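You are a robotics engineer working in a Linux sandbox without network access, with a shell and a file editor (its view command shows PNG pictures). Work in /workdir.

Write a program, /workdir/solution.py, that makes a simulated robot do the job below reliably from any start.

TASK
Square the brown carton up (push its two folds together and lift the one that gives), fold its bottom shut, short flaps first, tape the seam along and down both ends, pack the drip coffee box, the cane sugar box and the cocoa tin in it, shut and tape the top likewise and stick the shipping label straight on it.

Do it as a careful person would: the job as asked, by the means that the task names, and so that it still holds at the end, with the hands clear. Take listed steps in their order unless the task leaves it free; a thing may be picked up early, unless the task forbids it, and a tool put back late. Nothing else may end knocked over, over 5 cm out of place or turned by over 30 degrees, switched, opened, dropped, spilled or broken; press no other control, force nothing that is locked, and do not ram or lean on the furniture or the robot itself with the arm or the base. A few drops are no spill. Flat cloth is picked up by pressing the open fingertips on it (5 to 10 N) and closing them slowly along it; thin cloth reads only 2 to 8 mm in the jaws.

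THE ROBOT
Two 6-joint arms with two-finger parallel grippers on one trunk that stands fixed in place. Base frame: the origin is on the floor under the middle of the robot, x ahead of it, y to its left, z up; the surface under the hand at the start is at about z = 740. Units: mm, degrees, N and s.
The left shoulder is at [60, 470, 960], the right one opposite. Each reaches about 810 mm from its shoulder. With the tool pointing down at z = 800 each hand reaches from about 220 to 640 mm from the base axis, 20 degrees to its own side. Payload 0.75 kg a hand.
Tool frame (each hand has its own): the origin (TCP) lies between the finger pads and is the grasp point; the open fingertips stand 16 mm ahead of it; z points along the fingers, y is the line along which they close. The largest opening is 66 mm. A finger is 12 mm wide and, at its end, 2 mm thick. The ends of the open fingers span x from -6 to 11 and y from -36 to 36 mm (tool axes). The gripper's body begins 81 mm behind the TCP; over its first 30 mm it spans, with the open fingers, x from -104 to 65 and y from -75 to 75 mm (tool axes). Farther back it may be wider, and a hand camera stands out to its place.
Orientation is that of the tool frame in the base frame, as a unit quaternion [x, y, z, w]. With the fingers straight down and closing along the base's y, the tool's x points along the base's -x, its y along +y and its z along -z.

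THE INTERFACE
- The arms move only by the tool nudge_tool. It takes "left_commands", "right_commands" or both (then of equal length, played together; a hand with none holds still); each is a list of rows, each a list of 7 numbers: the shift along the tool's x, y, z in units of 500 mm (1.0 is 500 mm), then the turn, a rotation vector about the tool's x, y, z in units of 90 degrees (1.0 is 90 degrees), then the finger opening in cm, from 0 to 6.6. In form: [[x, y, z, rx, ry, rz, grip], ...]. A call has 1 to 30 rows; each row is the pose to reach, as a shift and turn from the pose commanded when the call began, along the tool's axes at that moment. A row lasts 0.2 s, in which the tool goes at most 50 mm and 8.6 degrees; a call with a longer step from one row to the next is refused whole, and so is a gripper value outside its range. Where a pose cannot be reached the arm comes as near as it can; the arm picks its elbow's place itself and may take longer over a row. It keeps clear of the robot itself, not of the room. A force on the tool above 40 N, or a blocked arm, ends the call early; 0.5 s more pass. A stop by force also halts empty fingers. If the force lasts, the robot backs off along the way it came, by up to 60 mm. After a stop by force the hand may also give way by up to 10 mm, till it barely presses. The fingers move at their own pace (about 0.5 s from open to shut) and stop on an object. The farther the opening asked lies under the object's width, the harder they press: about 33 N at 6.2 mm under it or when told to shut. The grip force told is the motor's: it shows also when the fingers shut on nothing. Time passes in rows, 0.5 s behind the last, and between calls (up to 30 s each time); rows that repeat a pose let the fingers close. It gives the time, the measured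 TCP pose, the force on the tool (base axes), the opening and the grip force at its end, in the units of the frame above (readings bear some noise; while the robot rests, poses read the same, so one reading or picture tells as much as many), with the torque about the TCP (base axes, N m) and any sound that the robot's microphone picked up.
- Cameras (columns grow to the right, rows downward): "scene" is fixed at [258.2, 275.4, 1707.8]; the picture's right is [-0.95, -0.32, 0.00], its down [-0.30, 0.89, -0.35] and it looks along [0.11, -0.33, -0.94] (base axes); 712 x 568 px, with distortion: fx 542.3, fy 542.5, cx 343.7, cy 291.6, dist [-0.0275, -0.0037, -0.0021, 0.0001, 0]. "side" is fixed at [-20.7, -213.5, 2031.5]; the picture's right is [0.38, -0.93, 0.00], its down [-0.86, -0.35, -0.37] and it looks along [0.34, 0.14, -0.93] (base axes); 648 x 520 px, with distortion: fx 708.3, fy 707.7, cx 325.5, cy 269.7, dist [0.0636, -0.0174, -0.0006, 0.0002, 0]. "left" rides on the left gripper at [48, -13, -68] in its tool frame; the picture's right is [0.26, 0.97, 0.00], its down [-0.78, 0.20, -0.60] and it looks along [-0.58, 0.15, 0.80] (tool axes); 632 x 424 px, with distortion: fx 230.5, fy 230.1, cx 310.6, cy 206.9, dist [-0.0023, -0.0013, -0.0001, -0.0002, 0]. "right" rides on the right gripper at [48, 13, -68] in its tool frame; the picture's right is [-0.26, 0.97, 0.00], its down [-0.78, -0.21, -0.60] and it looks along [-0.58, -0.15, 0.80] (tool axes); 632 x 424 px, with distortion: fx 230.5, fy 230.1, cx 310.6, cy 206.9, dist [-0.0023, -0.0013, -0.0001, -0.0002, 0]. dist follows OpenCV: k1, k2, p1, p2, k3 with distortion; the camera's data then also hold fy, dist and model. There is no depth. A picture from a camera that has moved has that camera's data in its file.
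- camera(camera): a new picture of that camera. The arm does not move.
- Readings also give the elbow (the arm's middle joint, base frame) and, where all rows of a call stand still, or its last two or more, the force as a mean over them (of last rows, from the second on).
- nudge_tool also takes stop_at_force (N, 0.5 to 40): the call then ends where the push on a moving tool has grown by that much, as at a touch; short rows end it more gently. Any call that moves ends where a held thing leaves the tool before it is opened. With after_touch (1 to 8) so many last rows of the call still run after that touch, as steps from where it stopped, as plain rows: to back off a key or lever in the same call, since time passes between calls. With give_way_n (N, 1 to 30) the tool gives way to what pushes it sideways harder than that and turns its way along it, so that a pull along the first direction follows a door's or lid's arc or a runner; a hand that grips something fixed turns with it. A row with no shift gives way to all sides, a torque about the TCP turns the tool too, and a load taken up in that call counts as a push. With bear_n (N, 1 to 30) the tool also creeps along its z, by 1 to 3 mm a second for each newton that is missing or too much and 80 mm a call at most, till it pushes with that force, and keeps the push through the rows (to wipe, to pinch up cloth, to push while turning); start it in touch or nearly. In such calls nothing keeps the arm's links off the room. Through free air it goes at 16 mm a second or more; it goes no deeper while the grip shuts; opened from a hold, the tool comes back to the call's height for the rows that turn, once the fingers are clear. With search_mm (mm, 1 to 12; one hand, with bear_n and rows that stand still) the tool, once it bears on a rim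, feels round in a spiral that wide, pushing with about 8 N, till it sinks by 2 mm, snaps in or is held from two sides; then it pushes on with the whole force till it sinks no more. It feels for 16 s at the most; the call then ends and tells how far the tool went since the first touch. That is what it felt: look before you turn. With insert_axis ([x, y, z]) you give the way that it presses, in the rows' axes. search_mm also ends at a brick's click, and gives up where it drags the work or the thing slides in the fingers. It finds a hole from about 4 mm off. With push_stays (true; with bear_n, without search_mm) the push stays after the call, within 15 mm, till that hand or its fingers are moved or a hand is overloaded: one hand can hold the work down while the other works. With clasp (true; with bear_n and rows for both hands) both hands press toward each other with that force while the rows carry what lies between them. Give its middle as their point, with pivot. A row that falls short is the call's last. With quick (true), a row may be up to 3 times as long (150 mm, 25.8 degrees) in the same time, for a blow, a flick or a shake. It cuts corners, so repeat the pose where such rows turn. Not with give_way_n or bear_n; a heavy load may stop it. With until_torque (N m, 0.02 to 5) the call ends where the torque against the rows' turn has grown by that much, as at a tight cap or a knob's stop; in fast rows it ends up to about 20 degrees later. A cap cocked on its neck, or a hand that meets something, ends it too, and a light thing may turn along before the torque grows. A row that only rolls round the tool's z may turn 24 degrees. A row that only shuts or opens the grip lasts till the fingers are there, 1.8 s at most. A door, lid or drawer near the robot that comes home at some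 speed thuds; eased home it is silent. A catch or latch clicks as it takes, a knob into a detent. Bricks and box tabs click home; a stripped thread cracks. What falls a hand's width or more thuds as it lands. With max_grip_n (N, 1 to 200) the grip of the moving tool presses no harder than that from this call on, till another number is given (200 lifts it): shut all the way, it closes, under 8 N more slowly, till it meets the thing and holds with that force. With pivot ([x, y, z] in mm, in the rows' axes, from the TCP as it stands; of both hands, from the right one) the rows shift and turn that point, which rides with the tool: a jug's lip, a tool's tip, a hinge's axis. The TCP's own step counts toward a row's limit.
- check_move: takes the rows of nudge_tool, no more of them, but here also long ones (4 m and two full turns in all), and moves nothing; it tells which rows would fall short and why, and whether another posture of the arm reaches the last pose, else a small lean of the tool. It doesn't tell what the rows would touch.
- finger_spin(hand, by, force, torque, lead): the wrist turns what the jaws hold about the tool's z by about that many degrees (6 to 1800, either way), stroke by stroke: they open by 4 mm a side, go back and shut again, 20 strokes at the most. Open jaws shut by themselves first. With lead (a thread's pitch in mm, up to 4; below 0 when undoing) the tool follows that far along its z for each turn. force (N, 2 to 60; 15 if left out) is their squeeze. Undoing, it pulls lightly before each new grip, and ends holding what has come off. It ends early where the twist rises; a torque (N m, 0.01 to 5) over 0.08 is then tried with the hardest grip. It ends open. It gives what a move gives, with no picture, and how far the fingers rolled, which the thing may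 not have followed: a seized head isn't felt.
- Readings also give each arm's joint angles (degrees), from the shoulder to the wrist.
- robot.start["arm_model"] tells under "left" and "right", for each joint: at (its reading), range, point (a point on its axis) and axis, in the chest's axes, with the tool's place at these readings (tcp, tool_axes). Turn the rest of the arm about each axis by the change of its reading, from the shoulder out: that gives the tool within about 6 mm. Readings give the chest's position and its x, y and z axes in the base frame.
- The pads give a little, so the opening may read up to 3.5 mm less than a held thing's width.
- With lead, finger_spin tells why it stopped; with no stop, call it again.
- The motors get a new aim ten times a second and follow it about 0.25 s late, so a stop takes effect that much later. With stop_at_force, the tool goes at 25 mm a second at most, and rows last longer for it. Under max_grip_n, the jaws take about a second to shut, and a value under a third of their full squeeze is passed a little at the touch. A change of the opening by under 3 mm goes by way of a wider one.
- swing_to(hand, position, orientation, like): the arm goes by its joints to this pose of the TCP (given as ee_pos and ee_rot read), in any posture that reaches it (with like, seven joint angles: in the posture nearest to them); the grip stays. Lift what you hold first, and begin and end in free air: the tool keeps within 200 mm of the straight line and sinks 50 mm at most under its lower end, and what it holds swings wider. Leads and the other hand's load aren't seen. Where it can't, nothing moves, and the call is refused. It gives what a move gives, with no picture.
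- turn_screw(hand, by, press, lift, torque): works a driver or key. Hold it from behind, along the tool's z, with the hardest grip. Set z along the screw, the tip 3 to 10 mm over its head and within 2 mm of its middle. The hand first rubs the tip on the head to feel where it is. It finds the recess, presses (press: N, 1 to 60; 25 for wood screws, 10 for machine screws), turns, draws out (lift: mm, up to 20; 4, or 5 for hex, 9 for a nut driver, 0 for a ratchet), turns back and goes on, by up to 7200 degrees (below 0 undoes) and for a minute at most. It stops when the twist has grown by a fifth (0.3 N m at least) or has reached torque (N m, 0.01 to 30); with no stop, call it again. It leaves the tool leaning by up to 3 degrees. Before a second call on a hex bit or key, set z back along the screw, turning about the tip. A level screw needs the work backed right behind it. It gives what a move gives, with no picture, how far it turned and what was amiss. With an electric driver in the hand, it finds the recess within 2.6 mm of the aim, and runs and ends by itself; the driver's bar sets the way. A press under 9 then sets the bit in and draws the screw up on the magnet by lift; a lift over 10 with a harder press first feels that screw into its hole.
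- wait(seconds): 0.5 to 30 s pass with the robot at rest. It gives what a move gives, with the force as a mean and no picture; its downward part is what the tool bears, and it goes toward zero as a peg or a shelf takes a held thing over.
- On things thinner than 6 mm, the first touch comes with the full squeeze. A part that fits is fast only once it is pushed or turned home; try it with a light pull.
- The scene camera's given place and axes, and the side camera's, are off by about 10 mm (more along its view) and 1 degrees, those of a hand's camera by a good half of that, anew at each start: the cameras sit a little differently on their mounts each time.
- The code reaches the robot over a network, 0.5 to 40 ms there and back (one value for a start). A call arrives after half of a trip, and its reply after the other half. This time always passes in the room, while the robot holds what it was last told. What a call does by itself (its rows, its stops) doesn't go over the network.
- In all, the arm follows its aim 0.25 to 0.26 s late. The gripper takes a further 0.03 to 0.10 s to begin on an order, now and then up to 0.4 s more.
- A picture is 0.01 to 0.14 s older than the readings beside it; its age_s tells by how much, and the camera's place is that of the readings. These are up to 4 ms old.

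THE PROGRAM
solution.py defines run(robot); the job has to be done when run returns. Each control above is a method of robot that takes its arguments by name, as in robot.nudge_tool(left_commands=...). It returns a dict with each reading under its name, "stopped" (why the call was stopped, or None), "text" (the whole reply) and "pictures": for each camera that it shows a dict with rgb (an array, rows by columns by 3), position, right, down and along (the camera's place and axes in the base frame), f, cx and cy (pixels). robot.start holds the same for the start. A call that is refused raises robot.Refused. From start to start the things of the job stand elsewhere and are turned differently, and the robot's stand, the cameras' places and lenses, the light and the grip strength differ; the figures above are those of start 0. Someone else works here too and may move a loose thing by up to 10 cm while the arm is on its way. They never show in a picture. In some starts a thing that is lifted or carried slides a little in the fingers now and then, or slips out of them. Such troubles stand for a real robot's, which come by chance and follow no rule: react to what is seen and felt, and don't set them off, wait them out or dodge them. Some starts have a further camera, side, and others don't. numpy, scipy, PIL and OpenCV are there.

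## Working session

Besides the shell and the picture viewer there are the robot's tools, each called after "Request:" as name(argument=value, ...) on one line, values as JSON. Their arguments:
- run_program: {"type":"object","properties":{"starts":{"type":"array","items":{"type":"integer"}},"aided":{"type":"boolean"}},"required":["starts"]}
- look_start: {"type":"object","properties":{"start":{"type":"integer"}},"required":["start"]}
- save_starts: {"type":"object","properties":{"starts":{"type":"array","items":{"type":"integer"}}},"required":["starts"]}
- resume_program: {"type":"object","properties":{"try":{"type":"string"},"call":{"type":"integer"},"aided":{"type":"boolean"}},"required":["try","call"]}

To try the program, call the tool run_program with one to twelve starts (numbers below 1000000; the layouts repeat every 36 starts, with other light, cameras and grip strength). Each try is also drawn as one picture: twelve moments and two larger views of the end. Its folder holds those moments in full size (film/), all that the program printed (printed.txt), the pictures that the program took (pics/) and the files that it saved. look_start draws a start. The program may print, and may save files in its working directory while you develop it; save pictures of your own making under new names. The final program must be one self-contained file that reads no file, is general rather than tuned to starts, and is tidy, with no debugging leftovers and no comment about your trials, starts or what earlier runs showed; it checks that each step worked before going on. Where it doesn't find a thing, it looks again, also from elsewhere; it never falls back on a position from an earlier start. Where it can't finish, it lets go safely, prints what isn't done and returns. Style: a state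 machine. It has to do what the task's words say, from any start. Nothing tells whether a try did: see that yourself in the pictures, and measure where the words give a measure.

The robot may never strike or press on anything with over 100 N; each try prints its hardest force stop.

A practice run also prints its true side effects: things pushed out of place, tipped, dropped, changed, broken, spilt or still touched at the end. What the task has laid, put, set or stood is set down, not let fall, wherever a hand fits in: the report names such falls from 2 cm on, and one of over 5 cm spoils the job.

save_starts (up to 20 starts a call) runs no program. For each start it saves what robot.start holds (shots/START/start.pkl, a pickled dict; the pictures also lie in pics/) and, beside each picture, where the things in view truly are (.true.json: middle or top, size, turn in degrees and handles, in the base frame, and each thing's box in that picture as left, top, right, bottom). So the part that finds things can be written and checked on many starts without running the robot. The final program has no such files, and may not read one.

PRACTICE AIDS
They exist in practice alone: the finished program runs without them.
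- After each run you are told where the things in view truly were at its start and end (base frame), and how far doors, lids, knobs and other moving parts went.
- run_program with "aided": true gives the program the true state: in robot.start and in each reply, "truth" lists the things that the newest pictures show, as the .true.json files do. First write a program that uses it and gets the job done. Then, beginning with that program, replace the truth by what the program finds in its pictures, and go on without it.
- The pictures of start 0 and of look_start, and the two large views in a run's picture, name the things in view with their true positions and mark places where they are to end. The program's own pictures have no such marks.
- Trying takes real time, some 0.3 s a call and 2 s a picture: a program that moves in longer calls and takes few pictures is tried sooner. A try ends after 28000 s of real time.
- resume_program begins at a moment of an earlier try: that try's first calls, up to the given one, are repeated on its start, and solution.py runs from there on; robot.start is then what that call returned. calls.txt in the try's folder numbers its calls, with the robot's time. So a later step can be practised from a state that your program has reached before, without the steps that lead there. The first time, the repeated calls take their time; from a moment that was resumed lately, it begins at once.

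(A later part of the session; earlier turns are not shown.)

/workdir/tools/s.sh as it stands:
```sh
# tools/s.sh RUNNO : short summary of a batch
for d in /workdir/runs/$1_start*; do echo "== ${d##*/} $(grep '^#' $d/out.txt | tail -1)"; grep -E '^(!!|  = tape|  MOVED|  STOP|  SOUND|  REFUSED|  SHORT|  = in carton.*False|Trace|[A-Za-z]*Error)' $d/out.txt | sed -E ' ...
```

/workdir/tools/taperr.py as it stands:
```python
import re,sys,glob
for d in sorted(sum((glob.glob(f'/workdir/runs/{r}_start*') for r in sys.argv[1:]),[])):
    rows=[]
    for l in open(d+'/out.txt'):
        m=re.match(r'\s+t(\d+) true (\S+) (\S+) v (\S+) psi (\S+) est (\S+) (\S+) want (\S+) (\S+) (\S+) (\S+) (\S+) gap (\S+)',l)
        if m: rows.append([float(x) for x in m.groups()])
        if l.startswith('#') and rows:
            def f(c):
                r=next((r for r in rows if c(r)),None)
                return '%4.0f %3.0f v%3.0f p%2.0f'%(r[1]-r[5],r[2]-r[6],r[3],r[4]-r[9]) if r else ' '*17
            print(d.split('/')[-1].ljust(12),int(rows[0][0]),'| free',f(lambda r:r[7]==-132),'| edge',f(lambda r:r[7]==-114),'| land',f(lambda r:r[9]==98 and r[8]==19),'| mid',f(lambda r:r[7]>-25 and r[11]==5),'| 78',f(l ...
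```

Request:
run_program(starts=[9,35,28,11,16,25,0,13,15,17,19,24], aided=true)

```text
start 9: the program ran to its end; ended at 972 s after 627 calls; force stops 0; side effects: none; picture: runs/060_start9/film.png
truly, at the start (base frame, mm): brown carton middle [456.0, -91.0, 742.0], turned -100.0 degrees; drip coffee box middle [390.0, 138.0, 761.0], turned -171.0 degrees; brown carton inside top [412.0, -83.0, 818.0], turned -100.0 degrees; cane sugar box middle [378.0, 299.0, 755.0], turned -139.0 degrees; cocoa tin middle [576.0, 54.0, 760.0], turned -75.0 degrees; shipping label middle [585.0, 174.0, 815.0], turned -84.0 degrees; brown carton front bottom flap middle [368.0, -75.0, 742.0], turned to 0.0 degrees (shut 90.0, open 0.0); brown carton back bottom flap middle [341.0, -222.0, 751.0], turned to 0.0 degrees (shut 90.0, open 0.0); brown carton left bottom flap middle [377.0, -46.0, 748.0], turned to 0.0 degrees (shut 90.0, open 0.0); brown carton right bottom flap middle [340.0, -253.0, 744.0], turned to -0.0 degrees (shut 90.0, open 0.0); brown carton back wall middle [429.0, -238.0, 751.0], turned to 178.0 degrees (shut 90.0, open 0.0); brown carton left wall middle [461.0, -61.0, 748.0], turned to 2.0 degrees (shut 90.0, open 0.0); label feeder middle [617.0, 177.0, 777.0], turned -84.0 degrees; brown carton left top flap middle [545.0, -76.0, 748.0], turned to 0.0 degrees (shut 90.0, open 0.0); brown carton front top flap middle [543.0, -107.0, 742.0], turned to 0.0 degrees (shut 90.0, open 0.0); brown carton back top flap middle [516.0, -254.0, 751.0], turned to 0.0 degrees (shut 90.0, open 0.0)
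truly, at the end (base frame, mm): brown carton middle [434.0, 33.0, 792.0], turned -51.0 degrees; drip coffee box middle [344.0, 17.0, 768.0], turned 129.0 degrees; brown carton inside top [375.0, -15.0, 748.0], turned -51.0 degrees; cane sugar box middle [342.0, 22.0, 804.0], turned -51.0 degrees; cocoa tin middle [407.0, -55.0, 767.0], turned -69.0 degrees; shipping label middle [401.0, 11.0, 845.0], turned -141.0 degrees
truly, parts that move: brown carton front bottom flap turns from 90 (shut) to 0 (open) degrees: 0 at the start, 0 to 90.3 on the way, 90 at the end; brown carton back bottom flap turns from 90 (shut) to 0 (open) degrees: 0 at the start, -1.5 to 90.3 on the way, 90 at the end; brown carton left bottom flap turns from 90 (shut) to 0 (open) degrees: 0 at the start, 0 to 124.8 on the way, 89.7 at the end; brown carton right bottom flap turns from 90 (shut) to 0 (open) degrees: -0 at the start, -0 to 104.7 on the way, 89.7 at the end; brown carton back wall turns from 90 (shut) to 0 (open) degrees: 178 at the start, 45 to 178 on the way, 90.2 at the end; brown carton left wall turns from 90 (shut) to 0 (open) degrees: 2 at the start, 2 to 135 on the way, 89.8 at the end; brown carton left top flap turns from 90 (shut) to 0 (open) degrees: 0 at the start, -50.8 to 104.3 on the way, 90 at the end; brown carton front top flap turns from 90 (shut) to 0 (open) degrees: 0 at the start, -51.4 to 90.3 on the way, 90.3 at the end
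stand_up: the carton has been moved

start 35: the program ran to its end; ended at 986 s after 627 calls; force stops 0; side effects: none; picture: runs/060_start35/film.png
truly, at the start (base frame, mm): brown carton middle [358.0, -139.0, 742.0], turned -93.0 degrees; drip coffee box middle [326.0, 68.0, 761.0], turned -10.0 degrees; brown carton inside top [314.0, -137.0, 818.0], turned -93.0 degrees; cane sugar box middle [408.0, 183.0, 755.0], turned 107.0 degrees; cocoa tin middle [555.0, -44.0, 760.0], turned 37.0 degrees; shipping label middle [540.0, 159.0, 815.0], turned -86.0 degrees; brown carton left wall middle [360.0, -109.0, 748.0], turned to 2.0 degrees (shut 90.0, open 0.0); brown carton left bottom flap middle [275.0, -105.0, 748.0], turned to 0.0 degrees (shut 90.0, open 0.0); brown carton front bottom flap middle [270.0, -135.0, 742.0], turned to 0.0 degrees (shut 90.0, open 0.0); label feeder middle [572.0, 161.0, 777.0], turned -86.0 degrees; brown carton back wall middle [350.0, -289.0, 751.0], turned to 178.0 degrees (shut 90.0, open 0.0); brown carton back bottom flap middle [261.0, -284.0, 751.0], turned to 0.0 degrees (shut 90.0, open 0.0); brown carton left top flap middle [445.0, -114.0, 748.0], turned to 0.0 degrees (shut 90.0, open 0.0); brown carton front top flap middle [447.0, -144.0, 742.0], turned to 0.0 degrees (shut 90.0, open 0.0); brown carton back top flap middle [439.0, -294.0, 751.0], turned to 0.0 degrees (shut 90.0, open 0.0)
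truly, at the end (base frame, mm): brown carton middle [433.0, 35.0, 792.0], turned -50.0 degrees; drip coffee box middle [344.0, 18.0, 768.0], turned -50.0 degrees; brown carton inside top [374.0, -14.0, 748.0], turned -50.0 degrees; cane sugar box middle [341.0, 22.0, 804.0], turned 131.0 degrees; cocoa tin middle [403.0, -52.0, 767.0], turned 5.0 degrees; shipping label middle [403.0, 16.0, 845.0], turned -136.0 degrees
truly, parts that move: brown carton left wall turns from 90 (shut) to 0 (open) degrees: 2 at the start, 2 to 135 on the way, 89.6 at the end; brown carton left bottom flap turns from 90 (shut) to 0 (open) degrees: 0 at the start, 0 to 125.2 on the way, 89.7 at the end; brown carton front bottom flap turns from 90 (shut) to 0 (open) degrees: 0 at the start, 0 to 90.3 on the way, 90 at the end; brown carton back wall turns from 90 (shut) to 0 (open) degrees: 178 at the start, 45 to 178 on the way, 90.4 at the end; brown carton back bottom flap turns from 90 (shut) to 0 (open) degrees: 0 at the start, -1.5 to 90.3 on the way, 90 at the end; brown carton left top flap turns from 90 (shut) to 0 (open) degrees: 0 at the start, -53.2 to 104.3 on the way, 89.9 at the end; brown carton front top flap turns from 90 (shut) to 0 (open) degrees: 0 at the start, -49.6 to 90.3 on the way, 90.2 at the end; brown carton back top flap turns from 90 (shut) to 0 (open) degrees: 0 at the start, -45.8 to 90.3 on the way, 89.7 at the end

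start 28: the program ran to its end; ended at 996 s after 639 calls; force stops 0; side effects: none; picture: runs/060_start28/film.png
truly, at the start (base frame, mm): brown carton middle [378.0, -256.0, 742.0], turned -16.0 degrees; drip coffee box middle [403.0, 221.0, 761.0], turned -173.0 degrees; brown carton inside top [365.0, -299.0, 818.0], turned -16.0 degrees; cane sugar box middle [573.0, 12.0, 755.0], turned -164.0 degrees; cocoa tin middle [415.0, -46.0, 760.0], turned 32.0 degrees; shipping label middle [552.0, 148.0, 815.0], turned -86.0 degrees; brown carton back wall middle [522.0, -297.0, 751.0], turned to 178.0 degrees (shut 90.0, open 0.0); brown carton left wall middle [349.0, -248.0, 748.0], turned to 2.0 degrees (shut 90.0, open 0.0); brown carton back top flap middle [546.0, -211.0, 751.0], turned to 0.0 degrees (shut 90.0, open 0.0); brown carton front top flap middle [402.0, -171.0, 742.0], turned to 0.0 degrees (shut 90.0, open 0.0); brown carton left top flap middle [372.0, -166.0, 748.0], turned to 0.0 degrees (shut 90.0, open 0.0); brown carton back bottom flap middle [498.0, -382.0, 751.0], turned to 0.0 degrees (shut 90.0, open 0.0); brown carton front bottom flap middle [353.0, -342.0, 742.0], turned to 0.0 degrees (shut 90.0, open 0.0); brown carton left bottom flap middle [325.0, -330.0, 748.0], turned to 0.0 degrees (shut 90.0, open 0.0); brown carton right bottom flap middle [528.0, -387.0, 744.0], turned to -0.0 degrees (shut 90.0, open 0.0); label feeder middle [585.0, 151.0, 777.0], turned -86.0 degrees
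truly, at the end (base frame, mm): brown carton middle [442.0, 37.0, 792.0], turned -50.0 degrees; drip coffee box middle [355.0, 22.0, 768.0], turned 130.0 degrees; cane sugar box middle [352.0, 20.0, 804.0], turned 130.0 degrees; cocoa tin middle [416.0, -50.0, 767.0], turned 62.0 degrees; shipping label middle [414.0, 19.0, 845.0], turned -138.0 degrees; filter bell middle [433.0, 670.0, 822.0], turned -90.0 degrees
truly, parts that move: brown carton back wall turns from 90 (shut) to 0 (open) degrees: 178 at the start, 45 to 178 on the way, 90 at the end; brown carton left wall turns from 90 (shut) to 0 (open) degrees: 2 at the start, 2 to 135 on the way, 90 at the end; brown carton back top flap turns from 90 (shut) to 0 (open) degrees: 0 at the start, -48.6 to 90.3 on the way, 89.7 at the end; brown carton front top flap turns from 90 (shut) to 0 (open) degrees: 0 at the start, -51.4 to 90.3 on the way, 90.2 at the end; brown carton left top flap turns from 90 (shut) to 0 (open) degrees: 0 at the start, -52.4 to 104.3 on the way, 89.9 at the end; brown carton back bottom flap turns from 90 (shut) to 0 (open) degrees: 0 at the start, -1.5 to 90.3 on the way, 89.9 at the end; brown carton front bottom flap turns from 90 (shut) to 0 (open) degrees: 0 at the start, 0 to 90.3 on the way, 90 at the end; brown carton left bottom flap turns from 90 (shut) to 0 (open) degrees: 0 at the start, 0 to 123.4 on the way, 89.7 at the end

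start 11: the program ran to its end; ended at 988 s after 626 calls; force stops 0; side effects: none; picture: runs/060_start11/film.png
truly, at the start (base frame, mm): brown carton middle [433.0, -197.0, 742.0], turned -90.0 degrees; drip coffee box middle [416.0, 12.0, 761.0], turned -29.0 degrees; brown carton inside top [388.0, -197.0, 818.0], turned -90.0 degrees; cane sugar box middle [358.0, 115.0, 755.0], turned 9.0 degrees; cocoa tin middle [550.0, -42.0, 760.0], turned 172.0 degrees; shipping label middle [531.0, 108.0, 815.0], turned -90.0 degrees; brown carton back wall middle [433.0, -347.0, 751.0], turned to 178.0 degrees (shut 90.0, open 0.0); brown carton back top flap middle [522.0, -347.0, 751.0], turned to 0.0 degrees (shut 90.0, open 0.0); brown carton back bottom flap middle [344.0, -347.0, 751.0], turned to 0.0 degrees (shut 90.0, open 0.0); brown carton front top flap middle [522.0, -197.0, 742.0], turned to 0.0 degrees (shut 90.0, open 0.0); brown carton left wall middle [433.0, -167.0, 748.0], turned to 2.0 degrees (shut 90.0, open 0.0); brown carton left top flap middle [518.0, -167.0, 748.0], turned to 0.0 degrees (shut 90.0, open 0.0); brown carton front bottom flap middle [344.0, -197.0, 742.0], turned to 0.0 degrees (shut 90.0, open 0.0); brown carton left bottom flap middle [348.0, -167.0, 748.0], turned to 0.0 degrees (shut 90.0, open 0.0); red tape gun middle [457.0, -608.0, 769.0], turned 10.0 degrees; label feeder middle [564.0, 108.0, 777.0], turned -90.0 degrees
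truly, at the end (base frame, mm): brown carton middle [441.0, 24.0, 792.0], turned -52.0 degrees; drip coffee box middle [351.0, 11.0, 768.0], turned -52.0 degrees; brown carton inside top [381.0, -24.0, 748.0], turned -52.0 degrees; cane sugar box middle [352.0, 10.0, 804.0], turned -52.0 degrees; cocoa tin middle [412.0, -66.0, 767.0], turned 151.0 degrees; shipping label middle [411.0, 0.0, 845.0], turned -140.0 degrees
truly, parts that move: brown carton back wall turns from 90 (shut) to 0 (open) degrees: 178 at the start, 45 to 178 on the way, 90.2 at the end; brown carton back top flap turns from 90 (shut) to 0 (open) degrees: 0 at the start, -47.7 to 90.3 on the way, 89.7 at the end; brown carton back bottom flap turns from 90 (shut) to 0 (open) degrees: 0 at the start, -1.5 to 90.3 on the way, 89.9 at the end; brown carton front top flap turns from 90 (shut) to 0 (open) degrees: 0 at the start, -47.3 to 90.3 on the way, 90.3 at the end; brown carton left wall turns from 90 (shut) to 0 (open) degrees: 2 at the start, 2 to 135 on the way, 89.8 at the end; brown carton left top flap turns from 90 (shut) to 0 (open) degrees: 0 at the start, -52.1 to 104.3 on the way, 90 at the end; brown carton front bottom flap turns from 90 (shut) to 0 (open) degrees: 0 at the start, 0 to 90.3 on the way, 90 at the end; brown carton left bottom flap turns from 90 (shut) to 0 (open) degrees: 0 at the start, 0 to 123.5 on the way, 89.7 at the end
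tape: stopped in row 3 (right hand): the held thing left the tool; the commanded pose is now the measured one

start 16: the program ran to its end; ended at 1065 s after 684 calls; force stops 0; side effects: none; picture: runs/060_start16/film.png
truly, at the start (base frame, mm): brown carton middle [413.0, -185.0, 742.0], turned -84.0 degrees; drip coffee box middle [323.0, 15.0, 761.0], turned -70.0 degrees; brown carton inside top [369.0, -190.0, 818.0], turned -84.0 degrees; cane sugar box middle [351.0, 242.0, 755.0], turned -77.0 degrees; cocoa tin middle [464.0, 45.0, 760.0], turned 93.0 degrees; shipping label middle [571.0, 64.0, 815.0], turned -58.0 degrees; brown carton back wall middle [429.0, -334.0, 751.0], turned to 178.0 degrees (shut 90.0, open 0.0); brown carton back top flap middle [517.0, -325.0, 751.0], turned to 0.0 degrees (shut 90.0, open 0.0); brown carton back bottom flap middle [341.0, -344.0, 751.0], turned to 0.0 degrees (shut 90.0, open 0.0); brown carton left wall middle [410.0, -155.0, 748.0], turned to 2.0 degrees (shut 90.0, open 0.0); brown carton front top flap middle [502.0, -176.0, 742.0], turned to 0.0 degrees (shut 90.0, open 0.0); brown carton front bottom flap middle [325.0, -195.0, 742.0], turned to 0.0 degrees (shut 90.0, open 0.0); brown carton left top flap middle [494.0, -146.0, 748.0], turned to 0.0 degrees (shut 90.0, open 0.0); brown carton left bottom flap middle [326.0, -164.0, 748.0], turned to 0.0 degrees (shut 90.0, open 0.0); red tape gun middle [529.0, -572.0, 769.0], turned -2.0 degrees; leaflet middle [814.0, -298.0, 873.0], turned -90.0 degrees
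truly, at the end (base frame, mm): brown carton middle [442.0, -62.0, 792.0], turned -62.0 degrees; drip coffee box middle [352.0, -58.0, 768.0], turned -62.0 degrees; brown carton inside top [374.0, -98.0, 748.0], turned -62.0 degrees; cane sugar box middle [350.0, -58.0, 804.0], turned -61.0 degrees; cocoa tin middle [399.0, -145.0, 767.0], turned 72.0 degrees; shipping label middle [416.0, -84.0, 845.0], turned -151.0 degrees
truly, parts that move: brown carton back wall turns from 90 (shut) to 0 (open) degrees: 178 at the start, 45 to 178 on the way, 90.1 at the end; brown carton back top flap turns from 90 (shut) to 0 (open) degrees: 0 at the start, -46.4 to 90.3 on the way, 89.6 at the end; brown carton back bottom flap turns from 90 (shut) to 0 (open) degrees: 0 at the start, -1.5 to 90.3 on the way, 89.9 at the end; brown carton left wall turns from 90 (shut) to 0 (open) degrees: 2 at the start, 2 to 135 on the way, 89.9 at the end; brown carton front top flap turns from 90 (shut) to 0 (open) degrees: 0 at the start, -50.3 to 90.3 on the way, 90.2 at the end; brown carton front bottom flap turns from 90 (shut) to 0 (open) degrees: 0 at the start, 0 to 90.3 on the way, 90 at the end; brown carton left top flap turns from 90 (shut) to 0 (open) degrees: 0 at the start, -52.1 to 104.3 on the way, 89.9 at the end; brown carton left bottom flap turns from 90 (shut) to 0 (open) degrees: 0 at the start, 0 to 124.3 on the way, 89.7 at the end
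pack: the drip coffee box is not in the fingers

start 25: the program ran to its end; ended at 966 s after 615 calls; force stops 0; side effects: none; picture: runs/060_start25/film.png
truly, at the start (base frame, mm): brown carton middle [483.0, -97.0, 742.0], turned -90.0 degrees; drip coffee box middle [352.0, 211.0, 761.0], turned 163.0 degrees; brown carton inside top [438.0, -97.0, 818.0], turned -90.0 degrees; cane sugar box middle [469.0, 259.0, 755.0], turned 62.0 degrees; cocoa tin middle [591.0, 87.0, 760.0], turned -147.0 degrees; shipping label middle [581.0, 208.0, 815.0], turned -90.0 degrees; brown carton left bottom flap middle [398.0, -67.0, 748.0], turned to 0.0 degrees (shut 90.0, open 0.0); brown carton front bottom flap middle [394.0, -97.0, 742.0], turned to 0.0 degrees (shut 90.0, open 0.0); brown carton back bottom flap middle [394.0, -247.0, 751.0], turned to 0.0 degrees (shut 90.0, open 0.0); brown carton left wall middle [483.0, -67.0, 748.0], turned to 2.0 degrees (shut 90.0, open 0.0); label feeder middle [614.0, 208.0, 777.0], turned -90.0 degrees; brown carton right bottom flap middle [398.0, -277.0, 744.0], turned to -0.0 degrees (shut 90.0, open 0.0); brown carton back wall middle [483.0, -247.0, 751.0], turned to 178.0 degrees (shut 90.0, open 0.0); brown carton left top flap middle [568.0, -67.0, 748.0], turned to 0.0 degrees (shut 90.0, open 0.0); brown carton front top flap middle [572.0, -97.0, 742.0], turned to 0.0 degrees (shut 90.0, open 0.0); brown carton back top flap middle [572.0, -247.0, 751.0], turned to 0.0 degrees (shut 90.0, open 0.0)
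truly, at the end (base frame, mm): brown carton middle [435.0, 35.0, 792.0], turned -49.0 degrees; drip coffee box middle [343.0, 20.0, 768.0], turned 132.0 degrees; brown carton inside top [377.0, -15.0, 748.0], turned -49.0 degrees; cane sugar box middle [341.0, 20.0, 804.0], turned -48.0 degrees; cocoa tin middle [408.0, -52.0, 767.0], turned -172.0 degrees; shipping label middle [401.0, 14.0, 845.0], turned -139.0 degrees
truly, parts that move: brown carton left bottom flap turns from 90 (shut) to 0 (open) degrees: 0 at the start, 0 to 125.6 on the way, 89.7 at the end; brown carton front bottom flap turns from 90 (shut) to 0 (open) degrees: 0 at the start, 0 to 90.3 on the way, 90 at the end; brown carton back bottom flap turns from 90 (shut) to 0 (open) degrees: 0 at the start, -1.5 to 90.3 on the way, 89.9 at the end; brown carton left wall turns from 90 (shut) to 0 (open) degrees: 2 at the start, 2 to 135 on the way, 89.9 at the end; brown carton right bottom flap turns from 90 (shut) to 0 (open) degrees: -0 at the start, -0 to 110.6 on the way, 89.7 at the end; brown carton back wall turns from 90 (shut) to 0 (open) degrees: 178 at the start, 45 to 178 on the way, 90.1 at the end; brown carton left top flap turns from 90 (shut) to 0 (open) degrees: 0 at the start, -53.3 to 104.3 on the way, 90 at the end; brown carton front top flap turns from 90 (shut) to 0 (open) degrees: 0 at the start, -51.9 to 90.3 on the way, 90.3 at the end

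start 0: the program ran to its end; ended at 627 s after 419 calls; force stops 3, the hardest at 48 N; side effects: none; picture: runs/060_start0/film.png
truly, at the start (base frame, mm): brown carton middle [401.0, -126.0, 742.0], turned -89.0 degrees; drip coffee box middle [382.0, 290.0, 761.0], turned -33.0 degrees; brown carton inside top [357.0, -127.0, 818.0], turned -89.0 degrees; cane sugar box middle [322.0, 65.0, 755.0], turned 114.0 degrees; cocoa tin middle [432.0, 86.0, 760.0], turned 63.0 degrees; shipping label middle [509.0, 271.0, 815.0], turned -101.0 degrees; label feeder middle [541.0, 265.0, 777.0], turned -101.0 degrees; brown carton back wall middle [404.0, -276.0, 751.0], turned to 178.0 degrees (shut 90.0, open 0.0); brown carton left wall middle [401.0, -96.0, 748.0], turned to 2.0 degrees (shut 90.0, open 0.0); brown carton front bottom flap middle [313.0, -127.0, 742.0], turned to 0.0 degrees (shut 90.0, open 0.0); brown carton back bottom flap middle [316.0, -277.0, 751.0], turned to 0.0 degrees (shut 90.0, open 0.0); brown carton left bottom flap middle [316.0, -97.0, 748.0], turned to 0.0 degrees (shut 90.0, open 0.0); brown carton front top flap middle [490.0, -124.0, 742.0], turned to 0.0 degrees (shut 90.0, open 0.0); brown carton left top flap middle [486.0, -94.0, 748.0], turned to 0.0 degrees (shut 90.0, open 0.0); brown carton back top flap middle [493.0, -274.0, 751.0], turned to 0.0 degrees (shut 90.0, open 0.0); red tape gun middle [450.0, -536.0, 769.0], turned 32.0 degrees
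truly, at the end (base frame, mm): brown carton middle [433.0, 24.0, 792.0], turned -53.0 degrees; drip coffee box middle [346.0, 9.0, 768.0], turned -52.0 degrees; brown carton inside top [371.0, -22.0, 748.0], turned -53.0 degrees; cane sugar box middle [418.0, 334.0, 755.0], turned -180.0 degrees; cocoa tin middle [540.0, 396.0, 760.0], turned 109.0 degrees; shipping label middle [509.0, 271.0, 815.0], turned -101.0 degrees
truly, parts that move: brown carton back wall turns from 90 (shut) to 0 (open) degrees: 178 at the start, 45 to 178 on the way, 91.7 at the end; brown carton left wall turns from 90 (shut) to 0 (open) degrees: 2 at the start, 2 to 135 on the way, 88.3 at the end; brown carton front bottom flap turns from 90 (shut) to 0 (open) degrees: 0 at the start, 0 to 90.3 on the way, 90 at the end; brown carton back bottom flap turns from 90 (shut) to 0 (open) degrees: 0 at the start, -1.4 to 90.3 on the way, 90 at the end; brown carton left bottom flap turns from 90 (shut) to 0 (open) degrees: 0 at the start, 0 to 125.4 on the way, 89.7 at the end; brown carton front top flap turns from 90 (shut) to 0 (open) degrees: 0 at the start, -48.9 to 2.3 on the way, -24.8 at the end; brown carton left top flap turns from 90 (shut) to 0 (open) degrees: 0 at the start, -52.7 to 0 on the way, -27.5 at the end; brown carton back top flap turns from 90 (shut) to 0 (open) degrees: 0 at the start, -46.4 to 1.1 on the way, -23.8 at the end
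pack: the cane sugar box is not in the fingers
pack: stopped in row 3 (left hand): the force on the tool passed its limit at 48 N (the readings are from after the stop); the commanded pose is now the measured one
pack: stopped in row 3 (left hand): the force on the tool passed its limit at 46 N (the readings are from after the stop); the commanded pose is now the measured one
pack: stopped in row 3 (left hand): the force on the tool passed its limit at 48 N (the readings are from after the stop); the commanded pose is now the measured one
Not done: packing the cane sugar box, packing the cocoa tin, shutting the top, taping the top, the label

start 13: the program ran to its end; ended at 957 s after 617 calls; force stops 0; side effects: none; picture: runs/060_start13/film.png
truly, at the start (base frame, mm): brown carton middle [333.0, -170.0, 742.0], turned -78.0 degrees; drip coffee box middle [555.0, 0.0, 761.0], turned -6.0 degrees; brown carton inside top [289.0, -179.0, 818.0], turned -78.0 degrees; cane sugar box middle [426.0, 87.0, 755.0], turned -82.0 degrees; cocoa tin middle [295.0, 224.0, 760.0], turned -106.0 degrees; shipping label middle [587.0, 174.0, 815.0], turned -84.0 degrees; brown carton left wall middle [327.0, -140.0, 748.0], turned to 2.0 degrees (shut 90.0, open 0.0); label feeder middle [620.0, 177.0, 777.0], turned -84.0 degrees; brown carton left bottom flap middle [244.0, -158.0, 748.0], turned to 0.0 degrees (shut 90.0, open 0.0); brown carton left top flap middle [410.0, -123.0, 748.0], turned to 0.0 degrees (shut 90.0, open 0.0); brown carton front bottom flap middle [246.0, -188.0, 742.0], turned to 0.0 degrees (shut 90.0, open 0.0); brown carton front top flap middle [420.0, -151.0, 742.0], turned to 0.0 degrees (shut 90.0, open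 0.0); brown carton back wall middle [364.0, -316.0, 751.0], turned to 178.0 degrees (shut 90.0, open 0.0); brown carton back bottom flap middle [277.0, -335.0, 751.0], turned to 0.0 degrees (shut 90.0, open 0.0); brown carton back top flap middle [451.0, -298.0, 751.0], turned to 0.0 degrees (shut 90.0, open 0.0); scrap tray middle [423.0, 505.0, 754.0], turned -90.0 degrees
truly, at the end (base frame, mm): brown carton middle [432.0, 37.0, 792.0], turned -49.0 degrees; drip coffee box middle [343.0, 20.0, 768.0], turned -50.0 degrees; brown carton inside top [373.0, -13.0, 748.0], turned -49.0 degrees; cane sugar box middle [340.0, 23.0, 804.0], turned -49.0 degrees; cocoa tin middle [408.0, -53.0, 767.0], turned -83.0 degrees; shipping label middle [397.0, 15.0, 845.0], turned -139.0 degrees
truly, parts that move: brown carton left wall turns from 90 (shut) to 0 (open) degrees: 2 at the start, 2 to 135 on the way, 90 at the end; brown carton left bottom flap turns from 90 (shut) to 0 (open) degrees: 0 at the start, 0 to 119.4 on the way, 89.7 at the end; brown carton left top flap turns from 90 (shut) to 0 (open) degrees: 0 at the start, -53.6 to 104.2 on the way, 89.9 at the end; brown carton front bottom flap turns from 90 (shut) to 0 (open) degrees: 0 at the start, 0 to 90.3 on the way, 90 at the end; brown carton front top flap turns from 90 (shut) to 0 (open) degrees: 0 at the start, -50.5 to 90.3 on the way, 90.2 at the end; brown carton back wall turns from 90 (shut) to 0 (open) degrees: 178 at the start, 45 to 178 on the way, 90 at the end; brown carton back bottom flap turns from 90 (shut) to 0 (open) degrees: 0 at the start, -1.5 to 90.3 on the way, 90 at the end; brown carton back top flap turns from 90 (shut) to 0 (open) degrees: 0 at the start, -47.8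 to 90.3 on the way, 89.7 at the end
tape: stopped in row 4 (right hand): the held thing left the tool; the commanded pose is now the measured one

start 15: the program ran to its end; ended at 973 s after 610 calls; force stops 0; side effects: none; picture: runs/060_start15/film.png
truly, at the start (base frame, mm): brown carton middle [396.0, -129.0, 742.0], turned -100.0 degrees; drip coffee box middle [366.0, 59.0, 761.0], turned 2.0 degrees; brown carton inside top [352.0, -121.0, 818.0], turned -100.0 degrees; cane sugar box middle [340.0, 168.0, 755.0], turned 32.0 degrees; cocoa tin middle [469.0, 174.0, 760.0], turned 54.0 degrees; shipping label middle [581.0, 146.0, 815.0], turned -125.0 degrees; brown carton left bottom flap middle [318.0, -85.0, 748.0], turned to 0.0 degrees (shut 90.0, open 0.0); brown carton front bottom flap middle [309.0, -114.0, 742.0], turned to 0.0 degrees (shut 90.0, open 0.0); brown carton left wall middle [401.0, -99.0, 748.0], turned to 2.0 degrees (shut 90.0, open 0.0); brown carton back bottom flap middle [283.0, -262.0, 751.0], turned to 0.0 degrees (shut 90.0, open 0.0); brown carton left top flap middle [485.0, -114.0, 748.0], turned to 0.0 degrees (shut 90.0, open 0.0); brown carton back wall middle [371.0, -277.0, 751.0], turned to 178.0 degrees (shut 90.0, open 0.0); brown carton front top flap middle [484.0, -144.0, 742.0], turned to 0.0 degrees (shut 90.0, open 0.0); brown carton back top flap middle [459.0, -292.0, 751.0], turned to 0.0 degrees (shut 90.0, open 0.0); label feeder middle [608.0, 127.0, 777.0], turned -125.0 degrees; leaflet middle [727.0, -208.0, 873.0], turned -90.0 degrees
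truly, at the end (base frame, mm): brown carton middle [439.0, 30.0, 792.0], turned -51.0 degrees; drip coffee box middle [348.0, 18.0, 768.0], turned -51.0 degrees; brown carton inside top [379.0, -18.0, 748.0], turned -51.0 degrees; cane sugar box middle [347.0, 19.0, 804.0], turned -50.0 degrees; shipping label middle [407.0, 7.0, 845.0], turned -141.0 degrees
truly, parts that move: brown carton left bottom flap turns from 90 (shut) to 0 (open) degrees: 0 at the start, 0 to 123.7 on the way, 89.7 at the end; brown carton front bottom flap turns from 90 (shut) to 0 (open) degrees: 0 at the start, 0 to 90.3 on the way, 90 at the end; brown carton left wall turns from 90 (shut) to 0 (open) degrees: 2 at the start, 2 to 135 on the way, 89.7 at the end; brown carton back bottom flap turns from 90 (shut) to 0 (open) degrees: 0 at the start, -1.4 to 90.3 on the way, 90 at the end; brown carton left top flap turns from 90 (shut) to 0 (open) degrees: 0 at the start, -53.3 to 104.3 on the way, 90 at the end; brown carton back wall turns from 90 (shut) to 0 (open) degrees: 178 at the start, 45 to 178 on the way, 90.3 at the end; brown carton front top flap turns from 90 (shut) to 0 (open) degrees: 0 at the start, -52.3 to 90.3 on the way, 90.3 at the end; brown carton back top flap turns from 90 (shut) to 0 (open) degrees: 0 at the start, -50.9 to 90.3 on the way, 89.7 at the end

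start 17: the program ran to its end; ended at 910 s after 592 calls; force stops 0; side effects: none; picture: runs/060_start17/film.png
truly, at the start (base frame, mm): brown carton middle [459.0, -155.0, 742.0], turned -106.0 degrees; drip coffee box middle [327.0, 72.0, 761.0], turned -5.0 degrees; brown carton inside top [416.0, -143.0, 818.0], turned -106.0 degrees; cane sugar box middle [379.0, 243.0, 755.0], turned 175.0 degrees; cocoa tin middle [442.0, 165.0, 760.0], turned -7.0 degrees; shipping label middle [551.0, 139.0, 815.0], turned -111.0 degrees; brown carton back wall middle [417.0, -299.0, 751.0], turned to 178.0 degrees (shut 90.0, open 0.0); brown carton back top flap middle [503.0, -324.0, 751.0], turned to 0.0 degrees (shut 90.0, open 0.0); brown carton back bottom flap middle [332.0, -274.0, 751.0], turned to 0.0 degrees (shut 90.0, open 0.0); brown carton left wall middle [468.0, -126.0, 748.0], turned to 2.0 degrees (shut 90.0, open 0.0); brown carton front top flap middle [544.0, -180.0, 742.0], turned to 0.0 degrees (shut 90.0, open 0.0); brown carton left top flap middle [549.0, -150.0, 748.0], turned to 0.0 degrees (shut 90.0, open 0.0); brown carton front bottom flap middle [374.0, -131.0, 742.0], turned to 0.0 degrees (shut 90.0, open 0.0); brown carton left bottom flap middle [386.0, -103.0, 748.0], turned to 0.0 degrees (shut 90.0, open 0.0); leaflet middle [762.0, -200.0, 873.0], turned -77.0 degrees; label feeder middle [581.0, 127.0, 777.0], turned -111.0 degrees
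truly, at the end (base frame, mm): brown carton middle [437.0, 36.0, 792.0], turned -49.0 degrees; drip coffee box middle [344.0, 19.0, 768.0], turned -49.0 degrees; cane sugar box middle [344.0, 21.0, 804.0], turned 131.0 degrees; cocoa tin middle [411.0, -53.0, 767.0], turned -1.0 degrees; shipping label middle [405.0, 15.0, 845.0], turned -139.0 degrees
truly, parts that move: brown carton back wall turns from 90 (shut) to 0 (open) degrees: 178 at the start, 45 to 178 on the way, 90.1 at the end; brown carton back top flap turns from 90 (shut) to 0 (open) degrees: 0 at the start, -48.3 to 90.3 on the way, 89.7 at the end; brown carton back bottom flap turns from 90 (shut) to 0 (open) degrees: 0 at the start, -0.1 to 90.3 on the way, 90 at the end; brown carton left wall turns from 90 (shut) to 0 (open) degrees: 2 at the start, 2 to 135 on the way, 89.9 at the end; brown carton front top flap turns from 90 (shut) to 0 (open) degrees: 0 at the start, -49.2 to 90.3 on the way, 90.3 at the end; brown carton left top flap turns from 90 (shut) to 0 (open) degrees: 0 at the start, -52.7 to 104.3 on the way, 89.9 at the end; brown carton front bottom flap turns from 90 (shut) to 0 (open) degrees: 0 at the start, 0 to 90.3 on the way, 90 at the end; brown carton left bottom flap turns from 90 (shut) to 0 (open) degrees: 0 at the start, 0 to 126.2 on the way, 89.7 at the end

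start 19: the program ran to its end; ended at 980 s after 635 calls; force stops 0; side effects: none; picture: runs/060_start19/film.png
truly, at the start (base frame, mm): brown carton middle [425.0, -71.0, 742.0], turned -88.0 degrees; drip coffee box middle [567.0, 156.0, 761.0], turned -101.0 degrees; brown carton inside top [380.0, -73.0, 818.0], turned -88.0 degrees; cane sugar box middle [353.0, 207.0, 755.0], turned -64.0 degrees; cocoa tin middle [455.0, 178.0, 760.0], turned 60.0 degrees; shipping label middle [523.0, 297.0, 815.0], turned -80.0 degrees; brown carton left bottom flap middle [339.0, -44.0, 748.0], turned to 0.0 degrees (shut 90.0, open 0.0); brown carton front bottom flap middle [336.0, -75.0, 742.0], turned to 0.0 degrees (shut 90.0, open 0.0); label feeder middle [556.0, 302.0, 777.0], turned -80.0 degrees; brown carton left wall middle [423.0, -41.0, 748.0], turned to 2.0 degrees (shut 90.0, open 0.0); brown carton back bottom flap middle [341.0, -224.0, 751.0], turned to 0.0 degrees (shut 90.0, open 0.0); brown carton back wall middle [430.0, -221.0, 751.0], turned to 178.0 degrees (shut 90.0, open 0.0); brown carton left top flap middle [508.0, -38.0, 748.0], turned to 0.0 degrees (shut 90.0, open 0.0); brown carton front top flap middle [513.0, -68.0, 742.0], turned to 0.0 degrees (shut 90.0, open 0.0); brown carton back top flap middle [519.0, -218.0, 751.0], turned to 0.0 degrees (shut 90.0, open 0.0)
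truly, at the end (base frame, mm): brown carton middle [438.0, 27.0, 792.0], turned -51.0 degrees; drip coffee box middle [350.0, 14.0, 768.0], turned -51.0 degrees; brown carton inside top [379.0, -21.0, 748.0], turned -51.0 degrees; cane sugar box middle [347.0, 18.0, 804.0], turned -51.0 degrees; cocoa tin middle [410.0, -60.0, 767.0], turned -4.0 degrees; shipping label middle [406.0, 7.0, 845.0], turned -141.0 degrees; red tape gun middle [422.0, -431.0, 769.0], turned 27.0 degrees
truly, parts that move: brown carton left bottom flap turns from 90 (shut) to 0 (open) degrees: 0 at the start, 0 to 123.6 on the way, 89.7 at the end; brown carton front bottom flap turns from 90 (shut) to 0 (open) degrees: 0 at the start, 0 to 90.3 on the way, 90 at the end; brown carton left wall turns from 90 (shut) to 0 (open) degrees: 2 at the start, 2 to 135 on the way, 89.8 at the end; brown carton back bottom flap turns from 90 (shut) to 0 (open) degrees: 0 at the start, -1.5 to 90.3 on the way, 90 at the end; brown carton back wall turns from 90 (shut) to 0 (open) degrees: 178 at the start, 45 to 178 on the way, 90.2 at the end; brown carton left top flap turns from 90 (shut) to 0 (open) degrees: 0 at the start, -52.8 to 104.3 on the way, 89.9 at the end; brown carton front top flap turns from 90 (shut) to 0 (open) degrees: 0 at the start, -50.8 to 90.3 on the way, 90.2 at the end; brown carton back top flap turns from 90 (shut) to 0 (open) degrees: 0 at the start, -46.6 to 90.3 on the way, 89.7 at the end

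start 24: the program ran to its end; ended at 1023 s after 653 calls; force stops 0; side effects: none; picture: runs/060_start24/film.png
truly, at the start (base frame, mm): brown carton middle [435.0, -163.0, 742.0], turned -97.0 degrees; drip coffee box middle [256.0, 26.0, 761.0], turned -162.0 degrees; brown carton inside top [391.0, -157.0, 818.0], turned -97.0 degrees; cane sugar box middle [390.0, 54.0, 755.0], turned -16.0 degrees; cocoa tin middle [311.0, 159.0, 760.0], turned 67.0 degrees; shipping label middle [436.0, 169.0, 815.0], turned -84.0 degrees; brown carton back wall middle [416.0, -311.0, 751.0], turned to 178.0 degrees (shut 90.0, open 0.0); brown carton back top flap middle [504.0, -323.0, 751.0], turned to 0.0 degrees (shut 90.0, open 0.0); brown carton back bottom flap middle [328.0, -300.0, 751.0], turned to 0.0 degrees (shut 90.0, open 0.0); brown carton front top flap middle [523.0, -174.0, 742.0], turned to 0.0 degrees (shut 90.0, open 0.0); brown carton left wall middle [439.0, -133.0, 748.0], turned to 2.0 degrees (shut 90.0, open 0.0); brown carton left top flap middle [523.0, -143.0, 748.0], turned to 0.0 degrees (shut 90.0, open 0.0); leaflet middle [691.0, -219.0, 873.0], turned -100.0 degrees; brown carton front bottom flap middle [347.0, -151.0, 742.0], turned to 0.0 degrees (shut 90.0, open 0.0); brown carton left bottom flap middle [355.0, -122.0, 748.0], turned to 0.0 degrees (shut 90.0, open 0.0); label feeder middle [469.0, 172.0, 777.0], turned -84.0 degrees
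truly, at the end (base frame, mm): brown carton middle [422.0, 4.0, 792.0], turned -55.0 degrees; drip coffee box middle [334.0, -4.0, 768.0], turned -55.0 degrees; brown carton inside top [359.0, -40.0, 748.0], turned -55.0 degrees; cane sugar box middle [334.0, -4.0, 804.0], turned -55.0 degrees; cocoa tin middle [388.0, -84.0, 767.0], turned 86.0 degrees; shipping label middle [393.0, -15.0, 845.0], turned -145.0 degrees
truly, parts that move: brown carton back wall turns from 90 (shut) to 0 (open) degrees: 178 at the start, 45 to 178 on the way, 90.2 at the end; brown carton back top flap turns from 90 (shut) to 0 (open) degrees: 0 at the start, -47.6 to 90.3 on the way, 89.7 at the end; brown carton back bottom flap turns from 90 (shut) to 0 (open) degrees: 0 at the start, -1.4 to 90.3 on the way, 90 at the end; brown carton front top flap turns from 90 (shut) to 0 (open) degrees: 0 at the start, -49.8 to 90.3 on the way, 90.3 at the end; brown carton left wall turns from 90 (shut) to 0 (open) degrees: 2 at the start, 2 to 135 on the way, 89.8 at the end; brown carton left top flap turns from 90 (shut) to 0 (open) degrees: 0 at the start, -53.2 to 104.3 on the way, 90 at the end; brown carton front bottom flap turns from 90 (shut) to 0 (open) degrees: 0 at the start, 0 to 90.3 on the way, 90 at the end; brown carton left bottom flap turns from 90 (shut) to 0 (open) degrees: 0 at the start, 0 to 122 on the way, 89.7 at the end
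stand_up: the carton has been moved
```

```bash
cd /workdir; cp -r src dev/src_060; tools/s.sh 060 | cut -c1-170; python3 tools/taperr.py 060 | cut -c1-170 | tail -30
```

```text
== 060_start0 # 419 end t=627 real=1042
 = tape 40 40 39 25 40 42 45 47 49 52 49 50 35 31 31
 MOVED 349 cane sugar box [421. 396. 755.] -> [418. 335. 755.]
!! pack: the cane sugar box is not in the fingers
 = in carton cane sugar box False [-257. 252. 755.] yaw 53
 STOP 373 in row 3 (left hand): the force on the tool passed its limit at 48 N (the readings are from 
!! pack: stopped in row 3 (left hand): the force on the tool passed its limit at 48 N (the readings are from a
 = in carton cane sugar box False [-257. 252. 755.] yaw 53
 STOP 395 in row 3 (left hand): the force on the tool passed its limit at 46 N (the readings are from 
!! pack: stopped in row 3 (left hand): the force on the tool passed its limit at 46 N (the readings are from a
 = in carton cane sugar box False [-257. 252. 755.] yaw 53
 STOP 417 in row 3 (left hand): the force on the tool passed its limit at 48 N (the readings are from 
!! pack: stopped in row 3 (left hand): the force on the tool passed its limit at 48 N (the readings are from a
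!! Not done: packing the cane sugar box, packing the cocoa tin, shutting the top, taping the top, the label
== 060_start11 # 626 end t=988 real=1764
 STOP 283 in row 3 (right hand): the held thing left the tool; the commanded pose is now the measured 
!! tape: stopped in row 3 (right hand): the held thing left the tool; the commanded pose is now the measured o
 = tape 24 23 23 59 54 53 54 53 51 51 50 48 40 33 28
 = tape 18 19 21 58 51 52 52 52 51 51 48 48 26 24 22
 MOVED 574 shipping label [471. 110. 914.] -> [405. 9. 916.]
 MOVED 576 shipping label [405. 8. 916.] -> [410. 3. 867.]
== 060_start13 # 617 end t=957 real=1666
 STOP 172 in row 3 (left hand): the held thing left the tool; the commanded pose is now the measured o
 SOUND 273 thud
 STOP 274 in row 4 (right hand): the held thing left the tool; the commanded pose is now the measured 
!! tape: stopped in row 4 (right hand): the held thing left the tool; the commanded pose is now the measured o
 MOVED 276 red tape gun [558. -290. 1066.] -> [570. -612. 769.]
 = tape 11 13 16 59 53 53 53 52 53 52 52 50 46 42 37
 = tape 17 16 17 58 50 51 52 52 52 50 50 52 31 28 25
== 060_start15 # 610 end t=973 real=1756
 = tape 19 19 20 55 54 54 54 53 54 52 53 50 42 36 30
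 STOP 417 in row 3 (right hand): the held thing left the tool; the commanded pose is now the measured 
 = tape 16 16 18 57 52 53 54 53 52 52 50 50 31 28 24
 MOVED 552 shipping label [583. 145. 820.] -> [556. 164. 853.]
 MOVED 553 shipping label [556. 164. 853.] -> [534. 182. 915.]
== 060_start16 # 684 end t=1065 real=1826
 = tape 27 26 28 61 53 53 54 52 52 52 52 49 37 34 33
 MOVED 351 drip coffee box [481. 356. 761.] -> [570. 337. 761.]
!! pack: the drip coffee box is not in the fingers
 = in carton drip coffee box False [-150. 386. 761.] yaw 55
 = tape 16 16 20 58 51 51 52 52 50 49 49 50 24 24 21
 SHORT 601 left rm can: row 5 (row 5: the arm would meet the robot's body; short by 8.0 mm and 0.0 degrees)
 SHORT 602 left rm can: row 1 (row 1: the arm would meet the robot's body; short by 19.0 mm and 2.0 degrees)
 SHORT 603 left rm can: row 1 (row 1: the arm would meet the robot's body; short by 31.0 mm and 2.0 degrees)
 MOVED 605 drip coffee box [346. 19. 768.] -> [337. -70. 768.]
 MOVED 605 cane sugar box [344. 18. 804.] -> [334. -71. 804.]
 MOVED 605 cocoa tin [410. -57. 767.] -> [393. -152. 767.]
 SHORT 607 left rm can: row 2 (row 2: the arm would meet the robot's body; short by 12.0 mm and 0.0 degrees)
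 MOVED 632 shipping label [525. 43. 912.] -> [407. -76. 914.]
 MOVED 634 shipping label [407. -75. 914.] -> [411. -81. 866.]
== 060_start17 # 592 end t=910 real=1675
 = tape 27 24 24 60 51 51 51 51 51 50 50 47 44 39 33
 = tape 15 18 21 58 50 51 52 50 50 51 48 50 26 25 23
== 060_start19 # 635 end t=980 real=1779
 = tape 23 22 21 14 51 51 52 51 51 51 52 51 41 38 35
 REFUSED 302 it found no way there; nothing moved
 = tape 14 17 19 56 51 51 51 52 51 52 51 52 31 27 25
== 060_start24 # 653 end t=1023 real=1741
!! stand_up: the carton has been moved
 = tape 25 23 24 13 52 53 52 51 50 52 51 50 30 25 24
 REFUSED 334 it found no way there; nothing moved
 = tape 24 27 30 56 51 52 53 51 51 50 50 50 26 25 25
== 060_start25 # 615 end t=966 real=1660
 = tape 35 34 35 40 53 53 52 53 53 53 53 51 61 57 55
 = tape 15 17 20 59 51 53 53 52 53 51 51 52 54 55 50
== 060_start28 # 639 end t=996 real=1700
 = tape 32 36 42 60 52 52 52 51 52 50 52 50 34 30 24
 = tape 18 18 19 59 52 53 53 53 52 51 49 51 27 26 25
== 060_start35 # 627 end t=986 real=1715
 MOVED 60 cane sugar box [422. 195. 755.] -> [472. 236. 755.]
 = tape 34 32 36 28 52 53 54 53 52 52 52 52 43 36 32
 = tape 13 12 13 57 51 52 52 52 51 51 49 50 30 28 25
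== 060_start9 # 627 end t=972 real=1691
!! stand_up: the carton has been moved
 = tape 25 24 24 60 53 53 53 52 52 52 52 49 43 37 32
 = tape 20 22 27 59 51 52 52 52 52 51 50 51 27 26 25
060_start0   199 | free   -1  -3 v -5 p-1 | edge   -1   2 v -4 p-1 | land    1   2 v -6 p 0 | mid    3   1 v -5 p 1 | 78   -3   2 v -2 p-1 | far   -3  -2 v  4 p 0
060_start11  223 | free    1  -1 v -4 p-1 | edge   -1   4 v -1 p-1 | land    5   2 v -2 p 1 | mid    2   0 v -2 p 1 | 78   -1   1 v -1 p 0 | far   -5   0 v  3 p 0
060_start11  470 | free    4  -5 v -6 p-1 | edge    0   0 v -6 p-2 | land   -4  -4 v -2 p-1 | mid   -3   0 v -3 p 0 | 78   -7   2 v -2 p 0 | far   -5  -1 v  1 p 0
060_start13  212 | free    0  -5 v  2 p-2 | edge    0   0 v -1 p-2 | land    0   2 v  5 p 0 | mid    9   1 v  3 p 2 | 78    1   0 v  0 p-1 | far   -1  -5 v  5 p 1
060_start13  462 | free   -3  -5 v -0 p-1 | edge   -3   5 v-13 p-2 | land    7   3 v 13 p 2 | mid   13   0 v  1 p 4 | 78    5   1 v -3 p 1 | far   -1  -6 v -1 p 4
060_start15  215 | free    1  -1 v -2 p 0 | edge   -1   1 v -5 p 0 | land    0   4 v -3 p-1 | mid    3   1 v -5 p 0 | 78    2   2 v -6 p-1 | far   -4  -1 v -2 p-1
060_start15  458 | free    3   3 v-11 p 0 | edge    0   2 v -9 p-1 | land    4   5 v -2 p 1 | mid    8   1 v -3 p 1 | 78    5   0 v -5 p 0 | far   -4  -1 v -2 p 0
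060_start16  215 | free    0 -21 v -2 p-6 | edge    0   1 v -4 p-8 | land    5   3 v  3 p 1 | mid   10   1 v -4 p 2 | 78    2   1 v -1 p 0 | far   -3  -3 v  4 p 1
060_start16  494 | free    0  -2 v -2 p-1 | edge    0  -1 v -0 p-2 | land   -1   0 v 14 p-1 | mid    5   2 v  2 p 1 | 78    0   1 v -4 p-1 | far   -2  -4 v -5 p 0
060_start17  199 | free    0  -8 v -1 p-3 | edge    1  -1 v  1 p-2 | land    1   1 v  1 p 0 | mid    3   0 v -2 p 1 | 78   -2   1 v  3 p 1 | far   -3  -1 v  5 p 1
060_start17  438 | free   -2  -3 v -2 p-1 | edge    1   2 v -2 p-2 | land    5   2 v  2 p 1 | mid   12   1 v  1 p 3 | 78    7  -1 v  4 p 2 | far   -4  -2 v  5 p 2
060_start19  217 | free   -2  -7 v -1 p-2 | edge    0   1 v -3 p-2 | land    1   4 v -1 p 0 | mid    2   1 v -4 p 0 | 78   -1   2 v -4 p-2 | far    4   0 v  4 p 0
060_start19  466 | free   -1  -3 v -4 p-1 | edge   -1  -4 v -7 p-1 | land   -8  -3 v 19 p-3 | mid    6   1 v -4 p-1 | 78    2   2 v-12 p-3 | far    1  -3 v -9 p-1
060_start24  249 | free    2  -5 v -2 p-1 | edge    0   0 v -2 p-2 | land   -1  -1 v  1 p 0 | mid    1   0 v -1 p 1 | 78   -3   1 v  0 p-1 | far    0  -3 v  3 p 1
060_start24  499 | free    2  -4 v -8 p-1 | edge    0   6 v -8 p-1 | land    1  -1 v  0 p 1 | mid   15   0 v -2 p 2 | 78    9  -1 v  1 p 1 | far   -1  -6 v  6 p 3
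060_start25  218 | free   -1 -16 v  0 p-4 | edge    0   2 v  1 p-4 | land    6   4 v  4 p 2 | mid    8   1 v  0 p 2 | 78    7   0 v  3 p 1 | far   -4  -2 v  4 p 2
060_start25  463 | free    0   0 v -3 p 0 | edge   -1   1 v -2 p-1 | land    3   3 v -1 p 1 | mid    7   0 v -1 p 2 | 78    6   1 v -1 p 1 | far   -4   0 v  3 p 2
060_start28  231 | free   -3  -1 v -0 p-1 | edge   -1   0 v  0 p-1 | land    5   2 v  4 p 1 | mid    6   0 v  1 p 1 | 78    2   0 v -1 p 0 | far    0  -4 v  4 p 1
060_start28  474 | free   -3  -3 v -0 p-1 | edge    0  -1 v -5 p 1 | land   -3  -2 v 18 p-1 | mid    1   1 v  8 p-1 | 78   -6   3 v  2 p-2 | far   -2  -1 v -1 p-1
060_start35  219 | free   -4  -7 v -1 p-2 | edge    0   0 v -3 p-2 | land    5   5 v  1 p 0 | mid   11   1 v  2 p 2 | 78   10   1 v  6 p 0 | far   -3  -4 v  9 p 2
060_start35  469 | free   -5  -5 v -3 p-2 | edge   -1  -4 v -1 p-1 | land    0   0 v 12 p-1 | mid    5   1 v 11 p 1 | 78    4   1 v  9 p 0 | far    1  -4 v 18 p 1
060_start9   232 | free    2  -1 v  2 p 0 | edge    0   4 v  1 p-1 | land    3   2 v  5 p 0 | mid    5   1 v  2 p 1 | 78    1   0 v  3 p 0 | far    1  -5 v  3 p 1
060_start9   473 | free    4   1 v -1 p 0 | edge    0   1 v -1 p-1 | land    3   2 v  0 p 1 | mid    4   0 v -2 p 1 | 78    3   0 v -3 p 1 | far   -6  -1 v -1 p 1
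```

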